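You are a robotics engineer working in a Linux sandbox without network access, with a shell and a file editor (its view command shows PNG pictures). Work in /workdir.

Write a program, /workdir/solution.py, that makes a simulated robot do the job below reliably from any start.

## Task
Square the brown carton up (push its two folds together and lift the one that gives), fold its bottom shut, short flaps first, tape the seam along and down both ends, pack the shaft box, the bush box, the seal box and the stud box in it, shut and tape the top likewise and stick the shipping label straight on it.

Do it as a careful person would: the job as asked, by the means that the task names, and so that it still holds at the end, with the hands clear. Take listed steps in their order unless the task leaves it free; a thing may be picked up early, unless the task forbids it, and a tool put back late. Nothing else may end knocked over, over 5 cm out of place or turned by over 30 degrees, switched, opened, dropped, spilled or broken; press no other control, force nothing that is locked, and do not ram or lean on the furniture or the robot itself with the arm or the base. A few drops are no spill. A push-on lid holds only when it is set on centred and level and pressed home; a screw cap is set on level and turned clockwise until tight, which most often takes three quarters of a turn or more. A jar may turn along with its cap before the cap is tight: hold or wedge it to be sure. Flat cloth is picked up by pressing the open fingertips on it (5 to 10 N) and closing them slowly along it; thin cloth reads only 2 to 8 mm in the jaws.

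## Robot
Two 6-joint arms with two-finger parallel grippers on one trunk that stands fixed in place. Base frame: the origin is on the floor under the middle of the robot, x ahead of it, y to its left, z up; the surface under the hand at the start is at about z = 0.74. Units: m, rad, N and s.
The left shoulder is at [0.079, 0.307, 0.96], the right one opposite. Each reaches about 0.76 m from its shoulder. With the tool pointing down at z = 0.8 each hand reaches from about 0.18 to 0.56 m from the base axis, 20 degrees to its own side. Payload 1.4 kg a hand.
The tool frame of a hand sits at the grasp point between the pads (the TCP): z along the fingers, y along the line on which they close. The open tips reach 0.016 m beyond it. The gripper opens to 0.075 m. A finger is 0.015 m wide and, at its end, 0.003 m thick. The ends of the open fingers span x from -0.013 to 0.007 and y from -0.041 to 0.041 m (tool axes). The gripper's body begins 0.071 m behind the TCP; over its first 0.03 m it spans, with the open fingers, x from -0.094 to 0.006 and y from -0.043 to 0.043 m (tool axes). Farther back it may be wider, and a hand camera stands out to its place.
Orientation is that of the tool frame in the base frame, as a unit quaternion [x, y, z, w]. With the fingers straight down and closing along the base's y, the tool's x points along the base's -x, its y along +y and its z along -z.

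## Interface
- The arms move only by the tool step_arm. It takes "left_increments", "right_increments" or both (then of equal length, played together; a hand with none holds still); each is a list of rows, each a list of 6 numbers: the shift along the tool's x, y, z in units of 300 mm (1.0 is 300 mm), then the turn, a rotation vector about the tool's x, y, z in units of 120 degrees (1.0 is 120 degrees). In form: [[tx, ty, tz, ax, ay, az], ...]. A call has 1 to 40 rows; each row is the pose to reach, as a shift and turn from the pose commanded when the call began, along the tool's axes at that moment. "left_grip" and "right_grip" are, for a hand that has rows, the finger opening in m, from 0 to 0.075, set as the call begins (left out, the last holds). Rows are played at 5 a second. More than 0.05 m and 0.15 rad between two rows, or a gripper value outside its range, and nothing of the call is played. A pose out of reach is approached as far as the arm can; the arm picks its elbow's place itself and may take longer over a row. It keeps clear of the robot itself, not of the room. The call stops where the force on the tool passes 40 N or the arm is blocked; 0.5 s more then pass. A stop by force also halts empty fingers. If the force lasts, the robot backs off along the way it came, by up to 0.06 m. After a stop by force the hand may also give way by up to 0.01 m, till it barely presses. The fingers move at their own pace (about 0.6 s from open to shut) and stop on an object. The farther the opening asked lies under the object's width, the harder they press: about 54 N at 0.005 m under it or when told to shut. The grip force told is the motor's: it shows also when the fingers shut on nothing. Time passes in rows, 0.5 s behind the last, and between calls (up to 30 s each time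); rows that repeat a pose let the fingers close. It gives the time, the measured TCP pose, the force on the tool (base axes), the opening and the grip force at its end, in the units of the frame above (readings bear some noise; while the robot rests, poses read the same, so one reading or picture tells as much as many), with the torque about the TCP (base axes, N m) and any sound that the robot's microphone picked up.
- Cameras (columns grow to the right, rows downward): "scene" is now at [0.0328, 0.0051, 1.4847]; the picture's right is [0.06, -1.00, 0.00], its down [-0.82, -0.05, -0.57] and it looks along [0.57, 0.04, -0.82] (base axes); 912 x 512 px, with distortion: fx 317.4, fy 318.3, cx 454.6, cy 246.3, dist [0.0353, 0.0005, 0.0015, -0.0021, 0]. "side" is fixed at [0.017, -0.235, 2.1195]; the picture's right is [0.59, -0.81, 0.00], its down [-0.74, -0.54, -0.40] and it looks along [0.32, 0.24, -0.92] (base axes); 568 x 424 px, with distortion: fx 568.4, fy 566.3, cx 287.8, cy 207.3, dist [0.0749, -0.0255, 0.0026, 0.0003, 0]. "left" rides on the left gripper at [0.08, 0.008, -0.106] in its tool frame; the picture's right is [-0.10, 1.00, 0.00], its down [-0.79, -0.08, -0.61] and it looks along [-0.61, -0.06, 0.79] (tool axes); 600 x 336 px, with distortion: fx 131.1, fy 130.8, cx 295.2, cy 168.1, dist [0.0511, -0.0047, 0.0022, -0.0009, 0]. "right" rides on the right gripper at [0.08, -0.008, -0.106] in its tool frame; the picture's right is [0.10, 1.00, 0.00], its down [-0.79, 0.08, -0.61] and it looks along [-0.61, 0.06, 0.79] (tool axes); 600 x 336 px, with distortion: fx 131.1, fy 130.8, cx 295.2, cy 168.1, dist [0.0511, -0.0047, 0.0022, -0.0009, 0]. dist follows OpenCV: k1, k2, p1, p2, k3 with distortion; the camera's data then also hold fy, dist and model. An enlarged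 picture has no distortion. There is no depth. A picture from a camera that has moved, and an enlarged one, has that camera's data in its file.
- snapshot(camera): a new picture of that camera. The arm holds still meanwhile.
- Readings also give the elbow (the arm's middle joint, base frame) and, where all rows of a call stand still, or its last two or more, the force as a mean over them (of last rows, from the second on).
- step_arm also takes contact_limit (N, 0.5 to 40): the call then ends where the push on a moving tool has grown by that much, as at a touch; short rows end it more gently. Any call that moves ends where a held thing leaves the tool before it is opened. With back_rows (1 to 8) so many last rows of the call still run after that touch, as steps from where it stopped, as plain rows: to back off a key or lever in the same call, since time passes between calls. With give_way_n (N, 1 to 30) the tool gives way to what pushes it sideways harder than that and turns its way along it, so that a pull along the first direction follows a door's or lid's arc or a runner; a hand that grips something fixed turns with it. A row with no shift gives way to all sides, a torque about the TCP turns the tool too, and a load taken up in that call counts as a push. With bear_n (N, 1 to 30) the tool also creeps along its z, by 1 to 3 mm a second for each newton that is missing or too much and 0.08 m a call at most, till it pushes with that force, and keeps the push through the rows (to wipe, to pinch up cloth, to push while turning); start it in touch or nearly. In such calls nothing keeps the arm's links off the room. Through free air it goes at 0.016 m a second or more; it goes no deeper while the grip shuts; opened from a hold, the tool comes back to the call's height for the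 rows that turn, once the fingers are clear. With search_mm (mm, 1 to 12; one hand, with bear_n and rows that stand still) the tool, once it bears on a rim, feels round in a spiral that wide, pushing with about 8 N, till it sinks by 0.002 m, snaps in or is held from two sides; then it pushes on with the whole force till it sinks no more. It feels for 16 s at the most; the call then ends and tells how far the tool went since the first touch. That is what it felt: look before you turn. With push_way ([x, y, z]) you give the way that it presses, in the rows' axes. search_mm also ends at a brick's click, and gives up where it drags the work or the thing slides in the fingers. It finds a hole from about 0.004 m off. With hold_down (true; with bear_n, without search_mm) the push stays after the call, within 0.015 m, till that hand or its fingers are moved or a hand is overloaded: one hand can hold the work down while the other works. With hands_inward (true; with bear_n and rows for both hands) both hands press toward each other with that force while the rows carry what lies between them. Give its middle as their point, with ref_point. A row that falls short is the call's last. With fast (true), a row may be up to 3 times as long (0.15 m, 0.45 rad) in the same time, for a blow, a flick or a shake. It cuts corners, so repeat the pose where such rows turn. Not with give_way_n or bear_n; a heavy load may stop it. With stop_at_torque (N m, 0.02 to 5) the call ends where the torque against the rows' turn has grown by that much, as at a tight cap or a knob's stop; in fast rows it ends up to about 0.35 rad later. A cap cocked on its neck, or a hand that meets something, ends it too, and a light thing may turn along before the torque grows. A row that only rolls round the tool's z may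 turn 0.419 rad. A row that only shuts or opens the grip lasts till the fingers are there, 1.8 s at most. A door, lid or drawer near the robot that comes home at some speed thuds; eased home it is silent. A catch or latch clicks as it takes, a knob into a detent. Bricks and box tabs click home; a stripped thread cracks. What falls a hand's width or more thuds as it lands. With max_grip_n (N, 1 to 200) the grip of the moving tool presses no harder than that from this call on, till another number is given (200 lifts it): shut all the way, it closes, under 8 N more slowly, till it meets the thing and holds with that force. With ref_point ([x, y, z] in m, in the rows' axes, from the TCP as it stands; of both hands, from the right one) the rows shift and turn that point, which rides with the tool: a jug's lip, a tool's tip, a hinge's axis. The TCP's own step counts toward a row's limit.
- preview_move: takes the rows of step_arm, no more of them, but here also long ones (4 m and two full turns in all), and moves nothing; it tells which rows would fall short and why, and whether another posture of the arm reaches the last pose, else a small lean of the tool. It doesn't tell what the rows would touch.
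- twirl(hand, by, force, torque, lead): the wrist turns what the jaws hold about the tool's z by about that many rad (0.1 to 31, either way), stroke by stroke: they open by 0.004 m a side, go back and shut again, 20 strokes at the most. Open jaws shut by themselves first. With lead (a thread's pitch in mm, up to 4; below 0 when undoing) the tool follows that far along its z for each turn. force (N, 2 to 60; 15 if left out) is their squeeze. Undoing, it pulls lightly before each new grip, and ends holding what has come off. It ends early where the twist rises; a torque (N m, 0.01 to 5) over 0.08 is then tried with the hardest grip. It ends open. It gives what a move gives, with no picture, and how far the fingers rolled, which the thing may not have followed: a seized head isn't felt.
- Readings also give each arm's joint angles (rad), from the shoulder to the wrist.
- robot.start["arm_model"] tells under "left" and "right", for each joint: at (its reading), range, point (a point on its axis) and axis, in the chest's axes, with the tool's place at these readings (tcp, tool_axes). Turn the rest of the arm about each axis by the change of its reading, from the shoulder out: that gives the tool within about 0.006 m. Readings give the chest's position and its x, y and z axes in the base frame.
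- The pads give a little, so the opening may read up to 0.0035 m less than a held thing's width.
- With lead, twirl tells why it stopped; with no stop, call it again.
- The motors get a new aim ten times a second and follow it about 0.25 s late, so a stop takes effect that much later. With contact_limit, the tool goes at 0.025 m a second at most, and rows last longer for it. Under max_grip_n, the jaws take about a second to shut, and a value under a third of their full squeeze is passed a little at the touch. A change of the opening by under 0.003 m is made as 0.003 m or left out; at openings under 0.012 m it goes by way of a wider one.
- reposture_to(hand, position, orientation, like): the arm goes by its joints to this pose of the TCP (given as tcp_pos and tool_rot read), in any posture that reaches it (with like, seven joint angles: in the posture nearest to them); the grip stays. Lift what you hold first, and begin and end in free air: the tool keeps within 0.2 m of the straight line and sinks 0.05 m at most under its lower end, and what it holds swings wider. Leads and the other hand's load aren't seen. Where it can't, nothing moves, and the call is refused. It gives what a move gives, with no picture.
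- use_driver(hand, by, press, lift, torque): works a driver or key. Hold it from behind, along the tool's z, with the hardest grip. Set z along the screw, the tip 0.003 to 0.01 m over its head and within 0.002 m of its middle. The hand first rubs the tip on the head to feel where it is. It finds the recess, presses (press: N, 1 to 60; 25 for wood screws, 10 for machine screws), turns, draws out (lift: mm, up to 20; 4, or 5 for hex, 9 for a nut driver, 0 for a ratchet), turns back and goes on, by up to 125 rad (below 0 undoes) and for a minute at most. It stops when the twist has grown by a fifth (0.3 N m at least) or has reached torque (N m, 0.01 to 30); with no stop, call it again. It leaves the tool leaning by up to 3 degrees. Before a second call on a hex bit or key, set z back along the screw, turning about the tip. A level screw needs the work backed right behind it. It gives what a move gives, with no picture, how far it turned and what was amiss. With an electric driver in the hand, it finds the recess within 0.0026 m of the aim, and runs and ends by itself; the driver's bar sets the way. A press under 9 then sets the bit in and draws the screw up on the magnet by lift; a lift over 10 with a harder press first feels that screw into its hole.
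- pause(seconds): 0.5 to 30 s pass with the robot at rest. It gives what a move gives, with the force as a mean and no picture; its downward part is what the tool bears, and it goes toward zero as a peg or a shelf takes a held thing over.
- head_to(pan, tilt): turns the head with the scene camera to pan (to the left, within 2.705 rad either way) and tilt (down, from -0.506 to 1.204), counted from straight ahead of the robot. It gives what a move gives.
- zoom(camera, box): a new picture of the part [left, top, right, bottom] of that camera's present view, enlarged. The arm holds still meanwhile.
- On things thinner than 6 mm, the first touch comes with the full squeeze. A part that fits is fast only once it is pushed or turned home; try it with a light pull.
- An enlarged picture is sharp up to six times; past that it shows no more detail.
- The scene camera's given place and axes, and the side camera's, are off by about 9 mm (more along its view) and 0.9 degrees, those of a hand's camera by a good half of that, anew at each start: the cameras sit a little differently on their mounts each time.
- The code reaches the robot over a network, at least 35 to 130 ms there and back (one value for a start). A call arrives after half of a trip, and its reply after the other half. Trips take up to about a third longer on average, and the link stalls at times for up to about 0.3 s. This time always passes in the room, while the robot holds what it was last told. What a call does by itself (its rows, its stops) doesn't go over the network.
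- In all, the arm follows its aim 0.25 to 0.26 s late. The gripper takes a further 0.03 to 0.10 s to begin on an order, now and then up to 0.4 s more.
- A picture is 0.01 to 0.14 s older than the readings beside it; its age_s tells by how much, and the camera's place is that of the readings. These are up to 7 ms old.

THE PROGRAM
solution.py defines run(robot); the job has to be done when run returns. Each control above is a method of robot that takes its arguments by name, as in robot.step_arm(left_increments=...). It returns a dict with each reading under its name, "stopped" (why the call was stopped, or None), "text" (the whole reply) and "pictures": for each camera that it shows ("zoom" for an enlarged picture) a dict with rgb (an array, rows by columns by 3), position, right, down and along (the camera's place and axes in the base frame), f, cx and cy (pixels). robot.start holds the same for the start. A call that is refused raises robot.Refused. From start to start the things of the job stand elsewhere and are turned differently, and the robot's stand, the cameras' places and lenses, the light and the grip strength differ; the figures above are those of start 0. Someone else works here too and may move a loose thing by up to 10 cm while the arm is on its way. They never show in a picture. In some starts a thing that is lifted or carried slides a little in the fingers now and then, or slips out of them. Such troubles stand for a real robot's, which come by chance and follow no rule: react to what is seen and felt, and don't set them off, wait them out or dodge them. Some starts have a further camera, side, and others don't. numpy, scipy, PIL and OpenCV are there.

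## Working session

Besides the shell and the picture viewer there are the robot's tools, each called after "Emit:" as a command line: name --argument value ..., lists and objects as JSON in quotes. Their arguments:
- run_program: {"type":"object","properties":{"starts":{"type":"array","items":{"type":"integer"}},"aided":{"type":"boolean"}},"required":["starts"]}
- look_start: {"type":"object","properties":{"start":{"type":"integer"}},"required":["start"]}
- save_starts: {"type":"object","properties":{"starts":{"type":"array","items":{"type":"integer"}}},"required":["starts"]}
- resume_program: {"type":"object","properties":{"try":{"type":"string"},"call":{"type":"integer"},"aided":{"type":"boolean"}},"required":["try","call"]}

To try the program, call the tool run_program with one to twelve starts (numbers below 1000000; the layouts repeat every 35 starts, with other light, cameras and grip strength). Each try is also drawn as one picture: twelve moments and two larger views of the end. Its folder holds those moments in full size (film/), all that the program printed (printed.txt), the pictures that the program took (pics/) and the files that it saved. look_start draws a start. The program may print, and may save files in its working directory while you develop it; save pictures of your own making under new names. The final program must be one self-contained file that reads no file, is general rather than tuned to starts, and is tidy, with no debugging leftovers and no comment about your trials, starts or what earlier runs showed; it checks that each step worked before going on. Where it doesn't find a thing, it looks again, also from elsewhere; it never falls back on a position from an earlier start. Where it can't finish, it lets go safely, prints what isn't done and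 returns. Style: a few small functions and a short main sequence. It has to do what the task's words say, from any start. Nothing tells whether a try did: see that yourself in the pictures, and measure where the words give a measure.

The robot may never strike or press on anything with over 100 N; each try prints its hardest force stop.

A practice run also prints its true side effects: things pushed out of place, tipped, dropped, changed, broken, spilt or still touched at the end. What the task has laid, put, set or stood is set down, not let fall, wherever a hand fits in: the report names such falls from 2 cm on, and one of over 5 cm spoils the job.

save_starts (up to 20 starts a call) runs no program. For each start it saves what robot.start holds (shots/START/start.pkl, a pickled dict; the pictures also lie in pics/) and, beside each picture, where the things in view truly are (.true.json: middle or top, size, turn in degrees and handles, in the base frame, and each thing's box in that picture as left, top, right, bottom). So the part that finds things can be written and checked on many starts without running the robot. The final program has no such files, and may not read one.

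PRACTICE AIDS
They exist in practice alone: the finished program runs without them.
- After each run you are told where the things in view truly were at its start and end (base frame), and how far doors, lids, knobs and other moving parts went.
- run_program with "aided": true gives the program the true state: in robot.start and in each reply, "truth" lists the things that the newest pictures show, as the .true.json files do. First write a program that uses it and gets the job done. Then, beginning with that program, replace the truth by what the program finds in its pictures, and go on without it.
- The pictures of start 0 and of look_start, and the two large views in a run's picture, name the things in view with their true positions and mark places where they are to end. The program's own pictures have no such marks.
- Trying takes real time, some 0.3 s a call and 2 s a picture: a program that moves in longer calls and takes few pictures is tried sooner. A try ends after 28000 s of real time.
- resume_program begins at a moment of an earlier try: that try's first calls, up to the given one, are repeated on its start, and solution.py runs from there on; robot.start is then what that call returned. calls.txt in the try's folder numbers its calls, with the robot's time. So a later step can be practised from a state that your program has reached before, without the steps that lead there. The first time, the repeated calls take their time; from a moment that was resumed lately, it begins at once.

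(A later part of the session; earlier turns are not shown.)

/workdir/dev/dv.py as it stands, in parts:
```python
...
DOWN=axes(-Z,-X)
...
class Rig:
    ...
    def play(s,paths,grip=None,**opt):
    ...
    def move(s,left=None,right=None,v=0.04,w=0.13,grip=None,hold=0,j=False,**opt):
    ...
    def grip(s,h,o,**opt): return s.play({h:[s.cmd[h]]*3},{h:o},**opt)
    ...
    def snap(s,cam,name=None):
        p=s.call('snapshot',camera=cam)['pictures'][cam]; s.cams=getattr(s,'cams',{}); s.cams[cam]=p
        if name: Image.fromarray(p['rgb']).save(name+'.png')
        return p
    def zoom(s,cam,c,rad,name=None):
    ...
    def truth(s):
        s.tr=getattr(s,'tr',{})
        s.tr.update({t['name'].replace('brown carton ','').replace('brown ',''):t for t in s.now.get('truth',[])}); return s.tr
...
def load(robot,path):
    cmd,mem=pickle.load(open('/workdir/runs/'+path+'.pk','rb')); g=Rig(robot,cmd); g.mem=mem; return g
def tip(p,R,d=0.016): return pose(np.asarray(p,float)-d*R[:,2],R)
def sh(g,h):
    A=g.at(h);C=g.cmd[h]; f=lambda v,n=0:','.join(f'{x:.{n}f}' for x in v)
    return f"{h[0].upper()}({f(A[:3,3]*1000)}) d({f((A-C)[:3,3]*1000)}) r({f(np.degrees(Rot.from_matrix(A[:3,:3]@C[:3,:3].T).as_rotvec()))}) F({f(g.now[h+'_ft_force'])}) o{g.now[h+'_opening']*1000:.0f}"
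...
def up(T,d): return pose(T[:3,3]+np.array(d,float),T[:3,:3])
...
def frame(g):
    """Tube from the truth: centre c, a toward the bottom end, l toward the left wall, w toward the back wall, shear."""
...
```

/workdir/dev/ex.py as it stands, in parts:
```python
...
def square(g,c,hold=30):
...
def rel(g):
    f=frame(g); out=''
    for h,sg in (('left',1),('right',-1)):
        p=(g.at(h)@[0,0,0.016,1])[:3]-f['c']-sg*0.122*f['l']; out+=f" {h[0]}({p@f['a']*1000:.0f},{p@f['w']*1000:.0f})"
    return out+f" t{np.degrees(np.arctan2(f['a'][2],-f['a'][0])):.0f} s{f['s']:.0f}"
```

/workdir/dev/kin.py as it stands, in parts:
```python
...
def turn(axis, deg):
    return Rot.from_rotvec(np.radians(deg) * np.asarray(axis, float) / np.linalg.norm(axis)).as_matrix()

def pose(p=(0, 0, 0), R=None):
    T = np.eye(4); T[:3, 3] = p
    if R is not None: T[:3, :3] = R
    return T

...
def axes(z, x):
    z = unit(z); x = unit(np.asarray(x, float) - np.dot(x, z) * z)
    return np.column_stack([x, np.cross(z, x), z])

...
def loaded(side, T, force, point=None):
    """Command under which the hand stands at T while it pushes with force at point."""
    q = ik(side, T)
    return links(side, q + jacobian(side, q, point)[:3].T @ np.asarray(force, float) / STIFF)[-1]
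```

Emit:
resume_program --try "022_start31" --call 60 --aided true

```text
start 31: the program ran to its end; ended at 208 s after 27 calls; force stops 0; side effects: spares carton right is still touched; spares carton left is still touched; spares carton left bottom is still touched; picture: runs/033_start31/film.png
truly, at the start (base frame, m): brown carton middle [0.357, 0.168, 0.742], turned -90.0 degrees; shaft box middle [0.648, 0.315, 0.765], turned 13.0 degrees; brown carton inside top [0.313, 0.167, 0.828], turned -90.0 degrees; bush box middle [0.5, 0.406, 0.757], turned 10.0 degrees; seal box middle [0.57, 0.203, 0.753], turned 54.0 degrees; stud box middle [0.367, 0.39, 0.754], turned -4.0 degrees; shipping label middle [0.3, -0.462, 0.815], turned -118.0 degrees; brown carton back bottom flap middle [0.265, -0.003, 0.752], turned to 0.0 degrees (shut 90.0, open 0.0); brown carton back wall middle [0.359, -0.002, 0.752], turned to 178.0 degrees (shut 90.0, open 0.0); brown carton left bottom flap middle [0.267, 0.202, 0.749], turned to 0.0 degrees (shut 90.0, open 0.0); brown carton left wall middle [0.357, 0.203, 0.749], turned to 2.0 degrees (shut 90.0, open 0.0); brown carton back top flap middle [0.452, -0.001, 0.752], turned to 0.0 degrees (shut 90.0, open 0.0); brown carton front bottom flap middle [0.264, 0.167, 0.742], turned to 0.0 degrees (shut 90.0, open 0.0); brown carton left top flap middle [0.447, 0.204, 0.749], turned to 0.0 degrees (shut 90.0, open 0.0); brown carton front top flap middle [0.451, 0.168, 0.742], turned to 0.0 degrees (shut 90.0, open 0.0); red tape gun middle [0.48, -0.273, 0.769], turned 5.0 degrees
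truly, at the end (base frame, m): brown carton middle [0.402, 0.001, 0.749], turned -94.0 degrees; shaft box middle [0.648, 0.315, 0.765], turned 13.0 degrees; bush box middle [0.5, 0.406, 0.757], turned 10.0 degrees; seal box middle [0.57, 0.203, 0.753], turned 54.0 degrees; stud box middle [0.366, 0.389, 0.754], turned -4.0 degrees; shipping label middle [0.3, -0.462, 0.815], turned -118.0 degrees; brown carton left wall middle [0.411, 0.137, 0.842], turned to 103.1 degrees (shut 90.0, open 0.0); brown carton right wall middle [0.396, -0.106, 0.828], turned to 103.1 degrees (shut 90.0, open 0.0); brown carton left bottom flap middle [0.321, 0.142, 0.842], turned to 0.0 degrees (shut 90.0, open 0.0); brown carton right top flap middle [0.485, -0.112, 0.828], turned to 0.0 degrees (shut 90.0, open 0.0); brown carton left top flap middle [0.5, 0.131, 0.842], turned to 0.3 degrees (shut 90.0, open 0.0); brown carton right bottom flap middle [0.306, -0.1, 0.828], turned to -0.0 degrees (shut 90.0, open 0.0); brown carton back wall middle [0.404, 0.029, 0.92], turned to 76.9 degrees (shut 90.0, open 0.0); brown carton back top flap middle [0.498, 0.024, 0.92], turned to 0.4 degrees (shut 90.0, open 0.0); brown carton back bottom flap middle [0.31, 0.035, 0.92], turned to 0.2 degrees (shut 90.0, open 0.0); brown carton front top flap middle [0.496, -0.005, 0.75], turned to 1.0 degrees (shut 90.0, open 0.0)
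truly, parts that move: brown carton back bottom flap turns from 90 (shut) to 0 (open) degrees: 0 at the start, 0 to 0.2 on the way, 0.2 at the end; brown carton back wall turns from 90 (shut) to 0 (open) degrees: 178 at the start, 75 to 178 on the way, 76.9 at the end; brown carton left bottom flap turns from 90 (shut) to 0 (open) degrees: 0 at the start, 0 to 0 on the way, 0 at the end; brown carton left wall turns from 90 (shut) to 0 (open) degrees: 2 at the start, 2 to 105 on the way, 103.1 at the end; brown carton back top flap turns from 90 (shut) to 0 (open) degrees: 0 at the start, 0 to 0.4 on the way, 0.4 at the end; brown carton front bottom flap turns from 90 (shut) to 0 (open) degrees: 0 at the start, 0 to 0 on the way, 0 at the end; brown carton left top flap turns from 90 (shut) to 0 (open) degrees: 0 at the start, 0 to 0.3 on the way, 0.3 at the end; brown carton front top flap turns from 90 (shut) to 0 (open) degrees: 0 at the start, 0 to 1 on the way, 1 at the end
sq  l(-6,-2) r(-0,0) t0 s89
over  l(-8,-0) r(-0,2) t1 s88
```

```bash
cd /workdir && cut -c1-220 runs/033_start31/o.txt
```

```text
-48  l(-7,-1) r(-2,2) t3 s88 L(397,167,912) d(3,7,-6) r(1,0,2) F(-1,2,-1) o75 R(397,-106,913) d(3,-6,-6) r(-1,0,-2) F(1,-2,-2) o75 [ 0.7 -4.5  1. ] [0.2 3.8 0.7] 193.7
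-46  l(-9,3) r(12,86) t0 s103 L(396,165,912) d(2,5,-6) r(1,1,1) F(-0,3,1) o75 R(395,-104,915) d(1,-3,-3) r(-1,0,-1) F(0,-1,-2) o75 [ 0.8 -3.5  1. ] [0.3 2.1 0.5] 194.7
-44  l(17,58) r(-1,85) t1 s105 L(396,165,914) d(2,5,-4) r(1,-0,1) F(1,3,-4) o75 R(396,-105,915) d(2,-5,-3) r(-1,0,-1) F(-0,-4,0) o75 [ 0.5 -3.4  0.7] [0.5 3.3 0.3] 195.5
-42  l(16,59) r(-3,88) t0 s105 L(396,166,914) d(2,5,-5) r(1,-0,1) F(-0,2,-3) o75 R(394,-104,917) d(1,-4,-2) r(-0,-0,-1) F(-0,-2,-0) o75 [ 0.6 -3.5  0.7] [ 0.7  3.2 -0.1] 196.2
-40  l(16,60) r(-4,89) t0 s105 L(397,166,914) d(3,5,-4) r(1,-0,1) F(-1,2,-1) o75 R(395,-104,918) d(1,-4,-1) r(-0,0,-1) F(-2,-3,2) o75 [ 0.2 -3.4  0.6] [ 0.5  3.  -0.2] 197.0
-38  l(14,60) r(-2,88) t0 s105 L(397,166,914) d(2,5,-4) r(1,-1,1) F(-1,2,-2) o75 R(394,-104,917) d(0,-4,-2) r(-0,0,-1) F(-4,-3,3) o75 [ 0.3 -3.5  0.5] [ 0.7  2.9 -0. ] 197.8
-36  l(15,61) r(-3,90) t0 s105 L(399,166,916) d(4,5,-3) r(1,-1,1) F(-2,3,-1) o75 R(395,-104,918) d(1,-4,-1) r(0,-0,-1) F(-1,-2,-1) o75 [-0.5 -3.   0.3] [ 0.5  2.8 -0.3] 198.5
-34  l(13,62) r(-2,88) t0 s104 L(398,166,916) d(4,5,-2) r(1,-1,1) F(-4,1,1) o75 R(395,-104,917) d(0,-4,-2) r(-0,0,-1) F(-2,-3,-0) o75 [-0.1 -3.3  0.2] [ 0.6  2.8 -0.1] 199.3
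-32  l(13,60) r(-2,89) t0 s104 L(399,166,915) d(4,5,-3) r(1,-1,1) F(-1,2,-1) o75 R(396,-104,919) d(1,-4,-0) r(0,-0,-1) F(-5,-2,1) o75 [-0.3 -3.   0.4] [ 0.5  2.7 -0.3] 200.2
-30  l(13,61) r(-2,88) t0 s104 L(399,166,916) d(3,5,-3) r(1,-1,1) F(-3,1,0) o75 R(395,-104,918) d(0,-4,-1) r(-0,-0,-1) F(-1,-3,1) o75 [-0.2 -3.3  0.2] [ 0.7  3.  -0.2] 200.9
-28  l(12,62) r(-2,89) t0 s104 L(398,166,916) d(3,6,-2) r(1,-1,1) F(-6,-0,1) o75 R(395,-104,919) d(0,-4,-0) r(-0,0,-1) F(-2,-2,0) o75 [ 0.3 -3.9  0.1] [ 0.7  3.  -0.3] 201.7
-26  l(12,62) r(-1,90) t0 s104 L(399,166,917) d(4,5,-2) r(1,-1,1) F(-2,2,0) o75 R(395,-104,919) d(0,-3,0) r(-0,-0,-0) F(1,-2,-0) o75 [-0.2 -3.3  0.1] [ 0.8  2.9 -0.4] 202.5
-24  l(12,62) r(-3,92) t0 s104 L(399,166,916) d(3,5,-2) r(1,-1,1) F(-1,1,-0) o75 R(396,-104,921) d(1,-3,1) r(-0,-0,-0) F(0,-2,-0) o75 [ 0.1 -3.5  0.2] [ 0.5  2.6 -0.6] 203.3
-22  l(12,62) r(-3,93) t0 s104 L(399,166,916) d(3,5,-3) r(1,-1,1) F(-4,2,-0) o75 R(397,-103,922) d(1,-3,2) r(0,-0,-0) F(4,-4,-1) o75 [-0.  -3.4  0.3] [ 0.3  2.4 -0.8] 204.1
-20  l(11,63) r(-2,92) t0 s104 L(398,166,916) d(2,6,-3) r(1,-1,1) F(2,5,-1) o75 R(396,-103,921) d(1,-3,2) r(-0,-0,-1) F(-2,-1,0) o75 [ 0.4 -3.9  0.1] [ 0.4  2.5 -0.7] 204.9
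-18  l(11,64) r(-1,92) t0 s104 L(398,166,917) d(2,6,-2) r(1,-1,1) F(-1,2,0) o75 R(397,-103,922) d(1,-3,2) r(-0,-1,-0) F(-3,-2,1) o75 [ 0.3 -3.9  0.1] [ 0.4  2.4 -0.8] 205.7
-16  l(10,63) r(-1,91) t0 s104 L(399,166,916) d(3,6,-3) r(1,-1,1) F(-0,4,0) o75 R(397,-103,922) d(1,-3,2) r(-0,-0,-0) F(-2,-3,-0) o75 [-0.3 -3.5  0.3] [ 0.5  2.5 -0.7] 206.4
-14  l(11,63) r(-2,92) t0 s104 L(398,166,916) d(2,6,-3) r(1,-1,1) F(-1,2,0) o75 R(397,-103,922) d(1,-3,2) r(-0,-0,-1) F(-4,-1,-0) o75 [ 0.3 -3.9  0.2] [ 0.1  2.2 -0.7] 207.4
-12  l(11,65) r(-2,93) t0 s103 L(398,166,916) d(2,6,-3) r(1,-1,1) F(-5,1,1) o75 R(398,-103,923) d(2,-3,3) r(0,-1,-1) F(-2,-3,-0) o75 [ 0.2 -3.8  0.2] [ 0.1  2.3 -0.9] 208.2
```

```bash
cd /workdir && ls shots/0/pics; python3 - <<'EOF'
import json,glob,numpy as np
for s in range(35):
    T={}
    for f in glob.glob(f'shots/{s}/pics/*.true.json'):
        d=json.load(open(f)); d=d['things'] if isinstance(d,dict) and 'things' in d else d
        for t in d: T[t['name']]=t
    c=T.get('brown carton')
    if not c: print(s,'none',list(T)); continue
    p=np.array(c['centre'][:2]); y=np.radians(c['yaw']+90); ex=np.array([np.cos(y),np.sin(y)]); ey=np.array([-ex[1],ex[0]])
    o=''
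    for k in ('shaft box','bush box','seal box','stud box','red tape gun','shipping label'):
        if k in T:
            q=np.array(T[k]['centre'][:2])-p; o+=f" {k.split()[-2][:4]}({q@ex*100:.0f},{q@ey*100:.0f})"
    print(s,p,c['yaw'],o)
EOF
```

```text
000_left.json
000_left.png
000_left.true.json
000_right.json
000_right.png
000_right.true.json
000_scene.json
000_scene.png
000_scene.true.json
000_side.json
000_side.png
000_side.true.json
0 [0.417 0.197] -67.0  shaf(38,14) bush(19,22) seal(10,23) stud(1,23) tape(-6,-36) ship(-19,-50)
1 none ['shaft box', 'brown carton inside', 'bush box', 'seal box', 'stud box', 'shipping label', 'brown carton back bottom flap', 'brown carton back wall', 'brown carton left bottom flap', 'brown carton front bottom flap', 'brown carton left wall', 'brown carton back top flap', 'brown carton left top flap', 'brown carton front top flap', 'red tape gun']
2 none ['shaft box', 'brown carton inside', 'bush box', 'seal box', 'stud box', 'shipping label', 'brown carton back bottom flap', 'brown carton front bottom flap', 'brown carton left bottom flap', 'brown carton back wall', 'brown carton left wall', 'brown carton back top flap', 'brown carton left top flap', 'brown carton front top flap', 'red tape gun']
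3 [0.436 0.145] -78.0  shaf(23,23) bush(21,8) seal(3,33) stud(8,18) tape(-5,-38) ship(-8,-59)
4 [0.364 0.099] -76.0  shaf(21,23) bush(18,14) seal(10,22) stud(2,28) tape(-2,-38) ship(-1,-59)
5 [0.436 0.133] -77.0  shaf(23,3) bush(9,22) seal(21,25) stud(-2,23) tape(3,-40) ship(-17,-54)
6 none ['shaft box', 'brown carton inside', 'bush box', 'seal box', 'stud box', 'shipping label', 'brown carton back wall', 'brown carton back bottom flap', 'brown carton left bottom flap', 'brown carton front bottom flap', 'brown carton back top flap', 'brown carton left wall', 'brown carton left top flap', 'brown carton front top flap', 'red tape gun', 'label feeder']
7 [0.46  0.045] -90.0  shaf(22,16) bush(4,20) seal(17,27) stud(-17,13) tape(2,-40) ship(-5,-56)
8 none ['shaft box', 'brown carton inside', 'bush box', 'seal box', 'stud box', 'shipping label', 'label feeder', 'brown carton left bottom flap', 'brown carton front bottom flap', 'red tape gun', 'brown carton left wall', 'brown carton back bottom flap', 'brown carton left top flap', 'brown carton front top flap', 'brown carton right bottom flap', 'brown carton back wall']
9 none ['shaft box', 'brown carton inside', 'bush box', 'seal box', 'stud box', 'shipping label', 'brown carton back bottom flap', 'brown carton back wall', 'brown carton left bottom flap', 'brown carton left wall', 'brown carton front bottom flap', 'brown carton left top flap', 'brown carton back top flap', 'brown carton front top flap', 'red tape gun']
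10 none ['shaft box', 'brown carton inside', 'bush box', 'seal box', 'stud box', 'shipping label', 'brown carton back bottom flap', 'brown carton front bottom flap', 'brown carton back wall', 'brown carton left bottom flap', 'brown carton left wall', 'brown carton back top flap', 'red tape gun', 'brown carton front top flap', 'brown carton left top flap']
11 [0.363 0.133] -58.0  shaf(23,-8) bush(37,5) seal(6,23) stud(15,18) tape(-11,-42) ship(-34,-50)
12 [0.311 0.217] -80.0  shaf(21,27) bush(10,21) seal(21,7) stud(-3,26) tape(9,-41) ship(-15,-57)
13 none ['shaft box', 'brown carton inside', 'bush box', 'seal box', 'stud box', 'shipping label', 'brown carton back bottom flap', 'brown carton right bottom flap', 'brown carton back wall', 'brown carton front bottom flap', 'brown carton left bottom flap', 'brown carton back top flap', 'brown carton left wall', 'brown carton front top flap', 'brown carton left top flap', 'red tape gun']
14 none ['shaft box', 'brown carton inside', 'bush box', 'seal box', 'stud box', 'shipping label', 'brown carton back bottom flap', 'brown carton back wall', 'brown carton back top flap', 'brown carton left bottom flap', 'brown carton front bottom flap', 'red tape gun', 'brown carton left wall', 'brown carton front top flap', 'brown carton left top flap', 'label feeder']
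15 none ['shaft box', 'brown carton inside', 'bush box', 'seal box', 'stud box', 'shipping label', 'brown carton back bottom flap', 'brown carton left bottom flap', 'brown carton back wall', 'brown carton front bottom flap', 'brown carton left wall', 'red tape gun', 'brown carton left top flap', 'brown carton back top flap', 'brown carton front top flap', 'label feeder']
16 [0.344 0.043] -69.0  shaf(27,6) bush(20,16) seal(8,20) stud(13,31) tape(-14,-39) ship(-14,-57)
17 none ['shaft box', 'brown carton inside', 'bush box', 'seal box', 'stud box', 'shipping label', 'brown carton front bottom flap', 'brown carton back bottom flap', 'brown carton left bottom flap', 'brown carton back wall', 'brown carton left wall', 'brown carton front top flap', 'brown carton left top flap', 'brown carton back top flap']
18 none ['shaft box', 'brown carton inside', 'bush box', 'seal box', 'stud box', 'shipping label', 'brown carton back bottom flap', 'brown carton back wall', 'brown carton front bottom flap', 'brown carton left bottom flap', 'brown carton left wall', 'brown carton back top flap', 'brown carton left top flap', 'brown carton front top flap', 'red tape gun']
19 [0.409 0.086] -83.0  shaf(21,10) bush(20,27) seal(-4,20) stud(5,32) tape(-4,-36) ship(2,-54)
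20 none ['shaft box', 'brown carton inside', 'bush box', 'seal box', 'stud box', 'shipping label', 'brown carton back bottom flap', 'brown carton back wall', 'brown carton front bottom flap', 'brown carton left bottom flap', 'brown carton back top flap', 'brown carton left wall', 'brown carton front top flap', 'brown carton left top flap', 'red tape gun']
21 none ['shaft box', 'brown carton inside', 'bush box', 'seal box', 'stud box', 'shipping label', 'brown carton back bottom flap', 'brown carton left bottom flap', 'brown carton front bottom flap', 'brown carton back wall', 'brown carton left wall', 'brown carton left top flap', 'brown carton back top flap', 'brown carton front top flap']
22 none ['shaft box', 'brown carton inside', 'bush box', 'seal box', 'stud box', 'shipping label', 'brown carton back bottom flap', 'brown carton left bottom flap', 'brown carton left wall', 'brown carton front bottom flap', 'brown carton back wall', 'brown carton left top flap', 'brown carton back top flap', 'brown carton front top flap', 'red tape gun']
23 none ['shaft box', 'brown carton inside', 'bush box', 'seal box', 'stud box', 'shipping label', 'brown carton back bottom flap', 'brown carton right bottom flap', 'brown carton front bottom flap', 'brown carton back wall', 'brown carton left bottom flap', 'brown carton left wall', 'red tape gun', 'brown carton back top flap']
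24 [0.36  0.145] -90.0  shaf(20,13) bush(7,27) seal(3,19) stud(-16,11) tape(2,-40) ship(-4,-55)
25 [0.394 0.114] -89.0  shaf(14,26) bush(3,22) seal(-16,27) stud(-2,34) tape(4,-37) ship(-6,-60)
26 none ['shaft box', 'brown carton inside', 'bush box', 'seal box', 'stud box', 'shipping label', 'brown carton back bottom flap', 'brown carton left bottom flap', 'brown carton front bottom flap', 'brown carton back wall', 'brown carton left wall', 'brown carton back top flap', 'red tape gun', 'brown carton left top flap', 'brown carton front top flap']
27 none ['shaft box', 'brown carton inside', 'bush box', 'seal box', 'stud box', 'shipping label', 'brown carton back bottom flap', 'brown carton back wall', 'brown carton left bottom flap', 'brown carton front bottom flap', 'brown carton left wall', 'brown carton back top flap', 'red tape gun', 'brown carton front top flap', 'brown carton left top flap']
28 none ['shaft box', 'brown carton inside', 'bush box', 'seal box', 'stud box', 'shipping label', 'label feeder', 'red tape gun', 'brown carton left bottom flap', 'brown carton front bottom flap', 'brown carton left wall', 'brown carton left top flap', 'brown carton front top flap', 'brown carton right bottom flap', 'brown carton right wall', 'brown carton back bottom flap']
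29 none ['shaft box', 'brown carton inside', 'bush box', 'seal box', 'stud box', 'shipping label', 'brown carton back bottom flap', 'brown carton front bottom flap', 'brown carton left bottom flap', 'brown carton back wall', 'brown carton left wall', 'red tape gun', 'brown carton back top flap', 'brown carton left top flap', 'brown carton front top flap']
30 none ['shaft box', 'brown carton inside', 'bush box', 'seal box', 'stud box', 'shipping label', 'brown carton back bottom flap', 'brown carton left bottom flap', 'brown carton left wall', 'brown carton front bottom flap', 'brown carton back wall', 'brown carton left top flap', 'brown carton front top flap', 'brown carton back top flap', 'red tape gun']
31 [0.357 0.168] -90.0  shaf(29,15) bush(14,24) seal(21,4) stud(1,22) tape(12,-44) ship(-6,-63)
32 none ['shaft box', 'brown carton inside', 'bush box', 'seal box', 'stud box', 'shipping label', 'brown carton back bottom flap', 'brown carton back wall', 'brown carton back top flap', 'brown carton front bottom flap', 'red tape gun', 'brown carton left bottom flap', 'brown carton left wall', 'brown carton front top flap', 'brown carton left top flap', 'label feeder']
33 none ['shaft box', 'brown carton inside', 'bush box', 'seal box', 'stud box', 'shipping label', 'brown carton back bottom flap', 'brown carton left bottom flap', 'brown carton front bottom flap', 'brown carton back wall', 'brown carton left wall', 'brown carton back top flap', 'red tape gun', 'brown carton left top flap', 'brown carton front top flap']
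34 none ['shaft box', 'brown carton inside', 'bush box', 'seal box', 'stud box', 'shipping label', 'brown carton back bottom flap', 'brown carton right bottom flap', 'red tape gun', 'brown carton back wall', 'brown carton front bottom flap', 'brown carton left bottom flap', 'brown carton back top flap', 'brown carton left wall', 'label feeder']
```

```bash
cd /workdir && python3 - <<'EOF'
import json
d=json.load(open('shots/25/pics/000_scene.true.json'))
for t in (d['things'] if isinstance(d,dict) else d): print(t)
EOF
```

```text
{'name': 'brown carton', 'centre': [0.394, 0.114, 0.742], 'size': [0.24, 0.101, 0.004], 'yaw': -89.0, 'tilt': 0, 'foot_top_z': [0.74, 0.743]}
{'name': 'shaft box', 'centre': [0.53, 0.38, 0.765], 'size': [0.096, 0.052, 0.05], 'yaw': 103.0, 'tilt': 0, 'foot_top_z': [0.74, 0.79], 'box': [222, 241, 279, 285]}
{'name': 'brown carton inside', 'top': [0.35, 0.113, 0.828], 'size': [0.228, 0.158], 'yaw': -89.0}
{'name': 'bush box', 'centre': [0.416, 0.335, 0.757], 'size': [0.072, 0.046, 0.034], 'yaw': 81.0, 'tilt': 0, 'foot_top_z': [0.74, 0.774], 'box': [241, 294, 290, 321]}
{'name': 'seal box', 'centre': [0.228, 0.384, 0.753], 'size': [0.056, 0.05, 0.026], 'yaw': -143.0, 'tilt': 0, 'foot_top_z': [0.74, 0.766], 'box': [199, 384, 248, 432]}
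{'name': 'stud box', 'centre': [0.368, 0.455, 0.754], 'size': [0.084, 0.032, 0.028], 'yaw': -50.0, 'tilt': 0, 'foot_top_z': [0.74, 0.768], 'box': [171, 316, 229, 362]}
{'name': 'shipping label', 'centre': [0.344, -0.486, 0.815], 'size': [0.076, 0.114, 0.0], 'yaw': -102.0, 'tilt': 0, 'foot_top_z': [0.814, 0.816]}
{'name': 'brown carton back bottom flap', 'centre': [0.304, -0.058, 0.752], 'handles': [[0.27, -0.098, 0.752]], 'moves': 'turns', 'axis': [0.02, -1.0, 0.0], 'pivot': [0.348, -0.057, 0.752], 'now': 0.0, 'shut_open': [90.0, 0.0], 'box': [399, 301, 517, 360]}
{'name': 'brown carton back wall', 'centre': [0.398, -0.056, 0.752], 'moves': 'turns', 'axis': [-1.0, -0.02, 0.0], 'pivot': [0.401, -0.176, 0.75], 'now': 178.0, 'shut_open': [90.0, 0.0], 'box': [393, 262, 508, 321]}
{'name': 'brown carton front bottom flap', 'centre': [0.3, 0.112, 0.742], 'handles': [[0.265, 0.15, 0.742]], 'moves': 'turns', 'axis': [-0.02, 1.0, 0.0], 'pivot': [0.344, 0.113, 0.742], 'now': 0.0, 'shut_open': [90.0, 0.0], 'box': [316, 321, 436, 378]}
{'name': 'brown carton left bottom flap', 'centre': [0.303, 0.147, 0.749], 'handles': [[0.269, 0.119, 0.75]], 'moves': 'turns', 'axis': [0.02, -1.0, 0.03], 'pivot': [0.347, 0.148, 0.749], 'now': 0.0, 'shut_open': [90.0, 0.0], 'box': [315, 318, 401, 376]}
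{'name': 'brown carton back top flap', 'centre': [0.492, -0.054, 0.752], 'handles': [[0.527, -0.053, 0.752]], 'moves': 'turns', 'axis': [-0.02, 1.0, 0.0], 'pivot': [0.449, -0.055, 0.752], 'now': 0.0, 'shut_open': [90.0, 0.0], 'box': [393, 232, 495, 277]}
{'name': 'brown carton left wall', 'centre': [0.393, 0.149, 0.749], 'moves': 'turns', 'axis': [-1.0, -0.02, 0.0], 'pivot': [0.395, 0.064, 0.75], 'now': 2.0, 'shut_open': [90.0, 0.0], 'box': [315, 280, 398, 334]}
{'name': 'brown carton front top flap', 'centre': [0.488, 0.116, 0.742], 'handles': [[0.523, 0.117, 0.742]], 'moves': 'turns', 'axis': [0.02, -1.0, 0.0], 'pivot': [0.445, 0.115, 0.742], 'now': 0.0, 'shut_open': [90.0, 0.0], 'box': [320, 250, 395, 280]}
{'name': 'red tape gun', 'centre': [0.444, -0.251, 0.769], 'size': [0.307, 0.125, 0.058], 'yaw': 19.0, 'tilt': 0, 'foot_top_z': [0.74, 0.798], 'handles': [[0.362, -0.298, 0.769]], 'box': [494, 219, 583, 311]}
{'name': 'brown carton left top flap', 'centre': [0.483, 0.151, 0.749], 'handles': [[0.518, 0.152, 0.749]], 'moves': 'turns', 'axis': [-0.02, 1.0, -0.03], 'pivot': [0.44, 0.15, 0.749], 'now': 0.0, 'shut_open': [90.0, 0.0], 'box': [319, 249, 393, 293]}
```

View /workdir/shots/25/pics/000_scene.png

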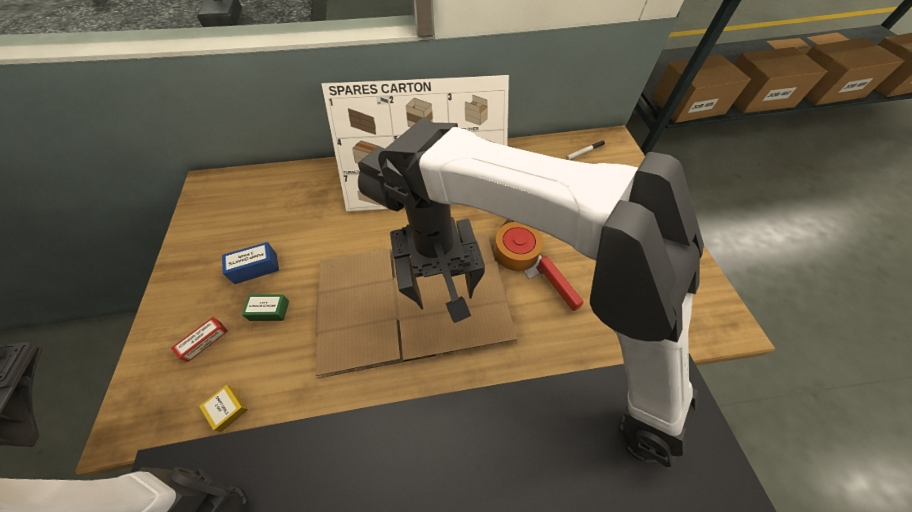

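```bash
cd /workdir && cat >> dev/ex.py <<'EOF'
def top(p,yaw):
    """Tool down, closing across the direction yaw."""
    return pose(p,turn(Z,yaw)@DOWN)
def shift(g,h,p,yaw,q,yaw2,force=12):
    p=np.array(p,float); q=np.array(q,float)
    g.move(**{h:[top([p[0],p[1],0.90],yaw),top(p+0.05*Z,yaw)]},grip={h:0.075},j=True); g.move(**{h:top(p,yaw)},v=0.02)
    g.play({h:[g.cmd[h]]*6},{h:0},max_grip_n=force)
    g.move(**{h:[top(p+0.07*Z,yaw),top(q+0.07*Z,yaw2),top(q+0.003*Z,yaw2)]},v=0.025); print('held',g.now[h+'_opening'])
    g.grip(h,0.075,max_grip_n=200); g.move(**{h:top([q[0],q[1],0.90],yaw2)})
def both(c,p,s=65,out=0,F=0,half=0.12):
    R=turn(Y,p)@axes([0,-np.sin(np.radians(s)),-np.cos(np.radians(s))],Z)
    R2=turn(Y,p)@axes([0,np.sin(np.radians(s)),-np.cos(np.radians(s))],Z)
    P=np.array(c)+(half+out)*Y; Q=np.array(c)-(half+out)*Y
    return dict(left=loaded('left',tip(P-0.005*R[:,0],R),-F*Y,P),right=loaded('right',tip(Q-0.005*R2[:,0],R2),F*Y,Q))
def log(*a): print(*a,file=open('o.txt','a'))
EOF
cat > solution.py <<'EOF'
import sys; sys.path.insert(0,'/workdir/dev')
from ex import *
def run(robot):
    g=Rig(robot); t=g.truth()
    shift(g,'left',[0.416,0.335,0.76],81,[0.50,0.50,0.76],45)
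    h=np.array([0.444,-0.251,0.765])+turn(Z,19)@[-0.065,-0.0168,0]
    shift(g,'right',h,19,h+[0.08,-0.09,0],5,200)
    square(g,np.array([0.394,0.114,0.74]))
    g.lax=1; F=6
    c=frame(g)['c']; c[2]=0.829; p0=-50; print('SAVE',g.n)
    b=both(c,p0,out=0.04)
    g.move(left=up(g.cmd['left'],[0,0.03,0.03]),grip={'left':0.075})
    g.move(left=[up(both(c,-40,s=55,out=0.05)['left'],[0,0,0.05]),b['left']],right=[up(both(c,-40,s=55,out=0.05)['right'],[0,0,0.08]),b['right']],grip={'right':0.075},j=True)
    g.move(**both(c,p0),v=0.015); g.move(**both(c,p0,F=F),v=0.01); g.snap('scene'); print('sq',rel(g))
    c2=np.array([0.42,0.05,0.915])
    g.move(**both(c2,p0,F=F),v=0.015); print('over',rel(g))
    for p in np.arange(p0+5,41,5):
        g.move(**both(c2,p,F=F)); log(p,rel(g),sh(g,'left'),sh(g,'right'),g.now['time'])
    g.zoom('scene',c2,0.25,'b')
    g.end()
EOF
```

```text
(no output)
```

Emit:
run_program --starts '[25]' --aided true

```text
start 25: the program ran to its end; ended at 15 s after 6 calls; force stops 0; side effects: none; picture: runs/034_start25/film.png
truly, at the start (base frame, m): brown carton middle [0.394, 0.114, 0.742], turned -89.0 degrees; shaft box middle [0.53, 0.38, 0.765], turned 103.0 degrees; brown carton inside top [0.35, 0.113, 0.828], turned -89.0 degrees; bush box middle [0.416, 0.335, 0.757], turned 81.0 degrees; seal box middle [0.228, 0.384, 0.753], turned -143.0 degrees; stud box middle [0.368, 0.455, 0.754], turned -50.0 degrees; shipping label middle [0.344, -0.486, 0.815], turned -102.0 degrees; brown carton back bottom flap middle [0.304, -0.058, 0.752], turned to 0.0 degrees (shut 90.0, open 0.0); brown carton back wall middle [0.398, -0.056, 0.752], turned to 178.0 degrees (shut 90.0, open 0.0); brown carton front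 bottom flap middle [0.3, 0.112, 0.742], turned to 0.0 degrees (shut 90.0, open 0.0); brown carton left bottom flap middle [0.303, 0.147, 0.749], turned to 0.0 degrees (shut 90.0, open 0.0); brown carton back top flap middle [0.492, -0.054, 0.752], turned to 0.0 degrees (shut 90.0, open 0.0); brown carton left wall middle [0.393, 0.149, 0.749], turned to 2.0 degrees (shut 90.0, open 0.0); brown carton front top flap middle [0.488, 0.116, 0.742], turned to 0.0 degrees (shut 90.0, open 0.0); red tape gun middle [0.444, -0.251, 0.769], turned 19.0 degrees; brown carton left top flap middle [0.483, 0.151, 0.749], turned to 0.0 degrees (shut 90.0, open 0.0)
truly, at the end (base frame, m): brown carton middle [0.394, 0.114, 0.742], turned -89.0 degrees; shaft box middle [0.53, 0.38, 0.765], turned 103.0 degrees; brown carton inside top [0.35, 0.113, 0.828], turned -89.0 degrees; bush box middle [0.502, 0.501, 0.757], turned 44.0 degrees; seal box middle [0.228, 0.384, 0.753], turned -143.0 degrees; stud box middle [0.368, 0.455, 0.754], turned -50.0 degrees; shipping label middle [0.344, -0.486, 0.815], turned -102.0 degrees; brown carton back bottom flap middle [0.304, -0.058, 0.752], turned to 0.0 degrees (shut 90.0, open 0.0); brown carton back wall middle [0.398, -0.056, 0.752], turned to 178.0 degrees (shut 90.0, open 0.0); brown carton front bottom flap middle [0.3, 0.112, 0.742], turned to 0.0 degrees (shut 90.0, open 0.0); brown carton left bottom flap middle [0.303, 0.147, 0.749], turned to 0.0 degrees (shut 90.0, open 0.0); brown carton back top flap middle [0.492, -0.054, 0.752], turned to 0.0 degrees (shut 90.0, open 0.0); brown carton left wall middle [0.393, 0.149, 0.749], turned to 2.0 degrees (shut 90.0, open 0.0); brown carton front top flap middle [0.488,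 0.116, 0.742], turned to 0.0 degrees (shut 90.0, open 0.0); red tape gun middle [0.444, -0.251, 0.769], turned 19.0 degrees; brown carton left top flap middle [0.483, 0.151, 0.749], turned to 0.0 degrees (shut 90.0, open 0.0)
truly, parts that move: brown carton back bottom flap turns from 90 (shut) to 0 (open) degrees: 0 at the start, 0 to 0 on the way, 0 at the end; brown carton back wall turns from 90 (shut) to 0 (open) degrees: 178 at the start, 178 to 178 on the way, 178 at the end; brown carton front bottom flap turns from 90 (shut) to 0 (open) degrees: 0 at the start, 0 to 0 on the way, 0 at the end; brown carton left bottom flap turns from 90 (shut) to 0 (open) degrees: 0 at the start, 0 to 0 on the way, 0 at the end; brown carton back top flap turns from 90 (shut) to 0 (open) degrees: 0 at the start, 0 to 0 on the way, 0 at the end; brown carton left wall turns from 90 (shut) to 0 (open) degrees: 2 at the start, 2 to 2 on the way, 2 at the end; brown carton front top flap turns from 90 (shut) to 0 (open) degrees: 0 at the start, 0 to 0 on the way, 0 at the end; brown carton left top flap turns from 90 (shut) to 0 (open) degrees: 0 at the start, 0 to 0 on the way, 0 at the end
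  MARGIN left 10 14 -1.0 [0.5  0.5  0.83] None
held 0.0465
  MARGIN left 1 4 -1.0 [0.5    0.5    0.8315] None
  STOP 6  ['row 2 (row 2: joint 4 at its end (1 is at the shoulder); short by 0.008 m and 0.0 rad)']
```

```bash
cd /workdir && cut -c1-220 runs/034_start25/o.txt
```

```text
cut: runs/034_start25/o.txt: No such file or directory
```

```bash
cd /workdir && sed -i 's/\[0.50,0.50,0.76\],45/[0.27,0.53,0.76],81/; s/h+\[0.08,-0.09,0\]/h+[0.06,-0.09,0]/' solution.py
```

```text
(no output)
```

Emit:
run_program --starts '[25]' --aided true

```text
start 25: the program ran to its end; ended at 128 s after 56 calls; force stops 0; side effects: none; picture: runs/035_start25/film.png
truly, at the start (base frame, m): brown carton middle [0.394, 0.114, 0.742], turned -89.0 degrees; shaft box middle [0.53, 0.38, 0.765], turned 103.0 degrees; brown carton inside top [0.35, 0.113, 0.828], turned -89.0 degrees; bush box middle [0.416, 0.335, 0.757], turned 81.0 degrees; seal box middle [0.228, 0.384, 0.753], turned -143.0 degrees; stud box middle [0.368, 0.455, 0.754], turned -50.0 degrees; shipping label middle [0.344, -0.486, 0.815], turned -102.0 degrees; brown carton back bottom flap middle [0.304, -0.058, 0.752], turned to 0.0 degrees (shut 90.0, open 0.0); brown carton back wall middle [0.398, -0.056, 0.752], turned to 178.0 degrees (shut 90.0, open 0.0); brown carton front bottom flap middle [0.3, 0.112, 0.742], turned to 0.0 degrees (shut 90.0, open 0.0); brown carton left bottom flap middle [0.303, 0.147, 0.749], turned to 0.0 degrees (shut 90.0, open 0.0); brown carton back top flap middle [0.492, -0.054, 0.752], turned to 0.0 degrees (shut 90.0, open 0.0); brown carton left wall middle [0.393, 0.149, 0.749], turned to 2.0 degrees (shut 90.0, open 0.0); brown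 carton front top flap middle [0.488, 0.116, 0.742], turned to 0.0 degrees (shut 90.0, open 0.0); red tape gun middle [0.444, -0.251, 0.769], turned 19.0 degrees; brown carton left top flap middle [0.483, 0.151, 0.749], turned to 0.0 degrees (shut 90.0, open 0.0)
truly, at the end (base frame, m): brown carton middle [0.396, 0.211, 0.742], turned -91.0 degrees; shaft box middle [0.541, 0.385, 0.765], turned 101.0 degrees; brown carton inside top [0.352, 0.212, 0.828], turned -91.0 degrees; bush box middle [0.27, 0.53, 0.757], turned 80.0 degrees; seal box middle [0.228, 0.384, 0.753], turned -143.0 degrees; stud box middle [0.368, 0.455, 0.754], turned -50.0 degrees; shipping label middle [0.344, -0.486, 0.815], turned -102.0 degrees; brown carton left wall middle [0.397, 0.246, 0.749], turned to 2.2 degrees (shut 90.0, open 0.0); brown carton front top flap middle [0.49, 0.209, 0.742], turned to 0.4 degrees (shut 90.0, open 0.0); brown carton right top flap middle [0.481, 0.004, 0.745], turned to 0.3 degrees (shut 90.0, open 0.0); brown carton left top flap middle [0.487, 0.244, 0.749], turned to -0.0 degrees (shut 90.0, open 0.0); brown carton back wall middle [0.392, 0.041, 0.752], turned to 177.8 degrees (shut 90.0, open 0.0); brown carton back top flap middle [0.486, 0.039, 0.752], turned to 0.0 degrees (shut 90.0, open 0.0); brown carton front bottom flap middle [0.302, 0.214, 0.742], turned to 0.5 degrees (shut 90.0, open 0.0); brown carton left bottom flap middle [0.307, 0.249, 0.749], turned to -0.2 degrees (shut 90.0, open 0.0); brown carton back bottom flap middle [0.298, 0.044, 0.752], turned to 0.1 degrees (shut 90.0, open 0.0)
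truly, parts that move: brown carton back bottom flap turns from 90 (shut) to 0 (open) degrees: 0 at the start, 0 to 0.1 on the way, 0.1 at the end; brown carton back wall turns from 90 (shut) to 0 (open) degrees: 178 at the start, 133.9 to 178 on the way, 177.8 at the end; brown carton front bottom flap turns from 90 (shut) to 0 (open) degrees: 0 at the start, 0 to 1.1 on the way, 0.5 at the end; brown carton left bottom flap turns from 90 (shut) to 0 (open) degrees: 0 at the start, -0.2 to 0 on the way, -0.2 at the end; brown carton back top flap turns from 90 (shut) to 0 (open) degrees: 0 at the start, 0 to 0 on the way, 0 at the end; brown carton left wall turns from 90 (shut) to 0 (open) degrees: 2 at the start, 2 to 46.1 on the way, 2.2 at the end; brown carton front top flap turns from 90 (shut) to 0 (open) degrees: 0 at the start, 0 to 0.7 on the way, 0.4 at the end; brown carton left top flap turns from 90 (shut) to 0 (open) degrees: 0 at the start, 0 to 0 on the way, -0 at the end
held 0.0465
held 0.022
square 0.004 [(np.float64(2.0),), (np.float64(2.0),), (np.float64(2.0),)]
square 0.001 [(np.float64(2.0),), (np.float64(5.0),), (np.float64(10.8),)]
over 23.4 rest 2.3 # 31
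SAVE 31
sq  l(5,13) r(-1,-3) t0 s2
over  l(-21,89) r(-24,68) t0 s2
  MARGIN left 0 1 -0.06 [0.4195 0.1762 0.9192] [ 0.1198  0.8845  1.4955  1.593  -1.0565 -1.3328]
  MARGIN left 0 1 -0.13 [0.4199 0.1762 0.9189] [ 0.119   0.9155  1.4608  1.6654 -1.0489 -1.3527]
```

```bash
cd /workdir && cut -c1-220 runs/035_start25/o.txt
```

```text
-45  l(-20,88) r(-24,68) t0 s2 L(411,177,920) d(-1,0,1) r(-0,0,0) F(-1,-1,-0) o75 R(410,-76,915) d(-1,0,-4) r(-0,-0,-0) F(2,0,2) o75 113.8
-40  l(-22,87) r(-23,67) t0 s2 L(412,178,921) d(-0,1,2) r(-0,-0,0) F(-3,-3,-0) o75 R(409,-75,916) d(-2,1,-4) r(-0,0,0) F(-1,1,-5) o75 114.6
-35  l(-21,89) r(-24,67) t0 s2 L(412,176,922) d(-0,0,3) r(-0,-0,-0) F(-2,-0,2) o75 R(411,-75,918) d(-1,1,-2) r(-0,-0,0) F(4,1,-5) o75 115.3
-30  l(-21,88) r(-22,68) t0 s2 L(413,177,922) d(-0,1,3) r(-0,-0,0) F(-5,-2,2) o75 R(410,-76,917) d(-2,0,-3) r(-0,0,-0) F(-4,-1,1) o75 116.2
-25  l(-21,89) r(-23,67) t0 s2 L(414,176,922) d(-0,-0,3) r(-0,-0,0) F(-0,2,1) o75 R(411,-76,919) d(-1,1,-1) r(-0,0,-0) F(0,1,-0) o75 117.2
-20  l(-20,89) r(-23,67) t0 s2 L(413,176,923) d(-1,0,3) r(-0,-0,0) F(-1,-1,-0) o75 R(411,-76,921) d(-2,1,0) r(-0,-0,-0) F(-4,1,-0) o75 118.0
-15  l(-21,88) r(-23,66) t0 s2 L(415,177,922) d(-0,0,2) r(-0,-0,0) F(-2,-2,0) o75 R(412,-75,921) d(-1,2,0) r(-0,-0,0) F(2,-1,-1) o75 119.1
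-10  l(-20,89) r(-23,67) t0 s2 L(414,176,922) d(-1,-0,2) r(-0,-0,-0) F(-5,-4,0) o75 R(413,-75,922) d(-1,1,1) r(-0,-0,0) F(-4,0,-0) o75 119.9
-5  l(-22,88) r(-23,67) t0 s2 L(416,177,923) d(1,0,3) r(-0,-1,0) F(0,1,2) o75 R(413,-75,922) d(-1,1,1) r(-0,-0,0) F(1,-1,1) o75 120.6
0  l(-21,88) r(-23,67) t0 s2 L(416,177,922) d(0,1,2) r(-0,-0,0) F(-6,-3,1) o75 R(414,-76,922) d(-1,1,0) r(-0,-1,0) F(-4,1,1) o75 121.4
5  l(-21,87) r(-23,68) t0 s2 L(417,178,922) d(0,1,2) r(-0,-0,0) F(-2,-1,0) o75 R(415,-76,922) d(-0,0,1) r(-0,-1,0) F(-5,2,1) o75 122.2
10  l(-21,88) r(-23,67) t0 s2 L(418,177,923) d(1,1,3) r(-0,-1,0) F(2,1,-0) o75 R(414,-75,922) d(-1,1,1) r(-0,-0,0) F(-7,2,2) o75 123.0
15  l(-21,88) r(-24,67) t0 s2 L(418,177,922) d(1,1,2) r(-0,-1,0) F(-3,-1,1) o75 R(416,-75,922) d(0,1,1) r(-0,-0,0) F(-5,3,0) o75 123.8
20  l(-21,87) r(-23,67) t0 s2 L(418,178,921) d(0,1,2) r(-0,-0,0) F(-7,-3,1) o75 R(416,-75,922) d(-1,1,1) r(-0,-0,0) F(-5,2,1) o75 124.6
25  l(-21,88) r(-22,67) t0 s2 L(419,177,921) d(1,1,1) r(-0,-1,0) F(-2,-1,0) o75 R(415,-75,921) d(-2,1,0) r(-0,-0,0) F(-5,3,0) o75 125.6
30  l(-22,88) r(-22,67) t0 s2 L(420,177,922) d(1,1,2) r(-0,-1,0) F(2,2,1) o75 R(416,-75,921) d(-1,1,0) r(-0,-0,-0) F(-6,0,2) o75 126.4
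35  l(-21,89) r(-21,68) t0 s2 L(420,176,921) d(0,-0,2) r(-0,-3,1) F(-0,-1,0) o75 R(416,-76,920) d(-2,1,0) r(-0,-0,0) F(2,-1,0) o75 127.3
40  l(-21,91) r(-23,68) t0 s2 L(419,174,919) d(-1,-2,0) r(0,-6,1) F(0,0,0) o75 R(418,-76,920) d(-0,0,-0) r(-0,-0,0) F(-3,0,1) o75 128.1
```

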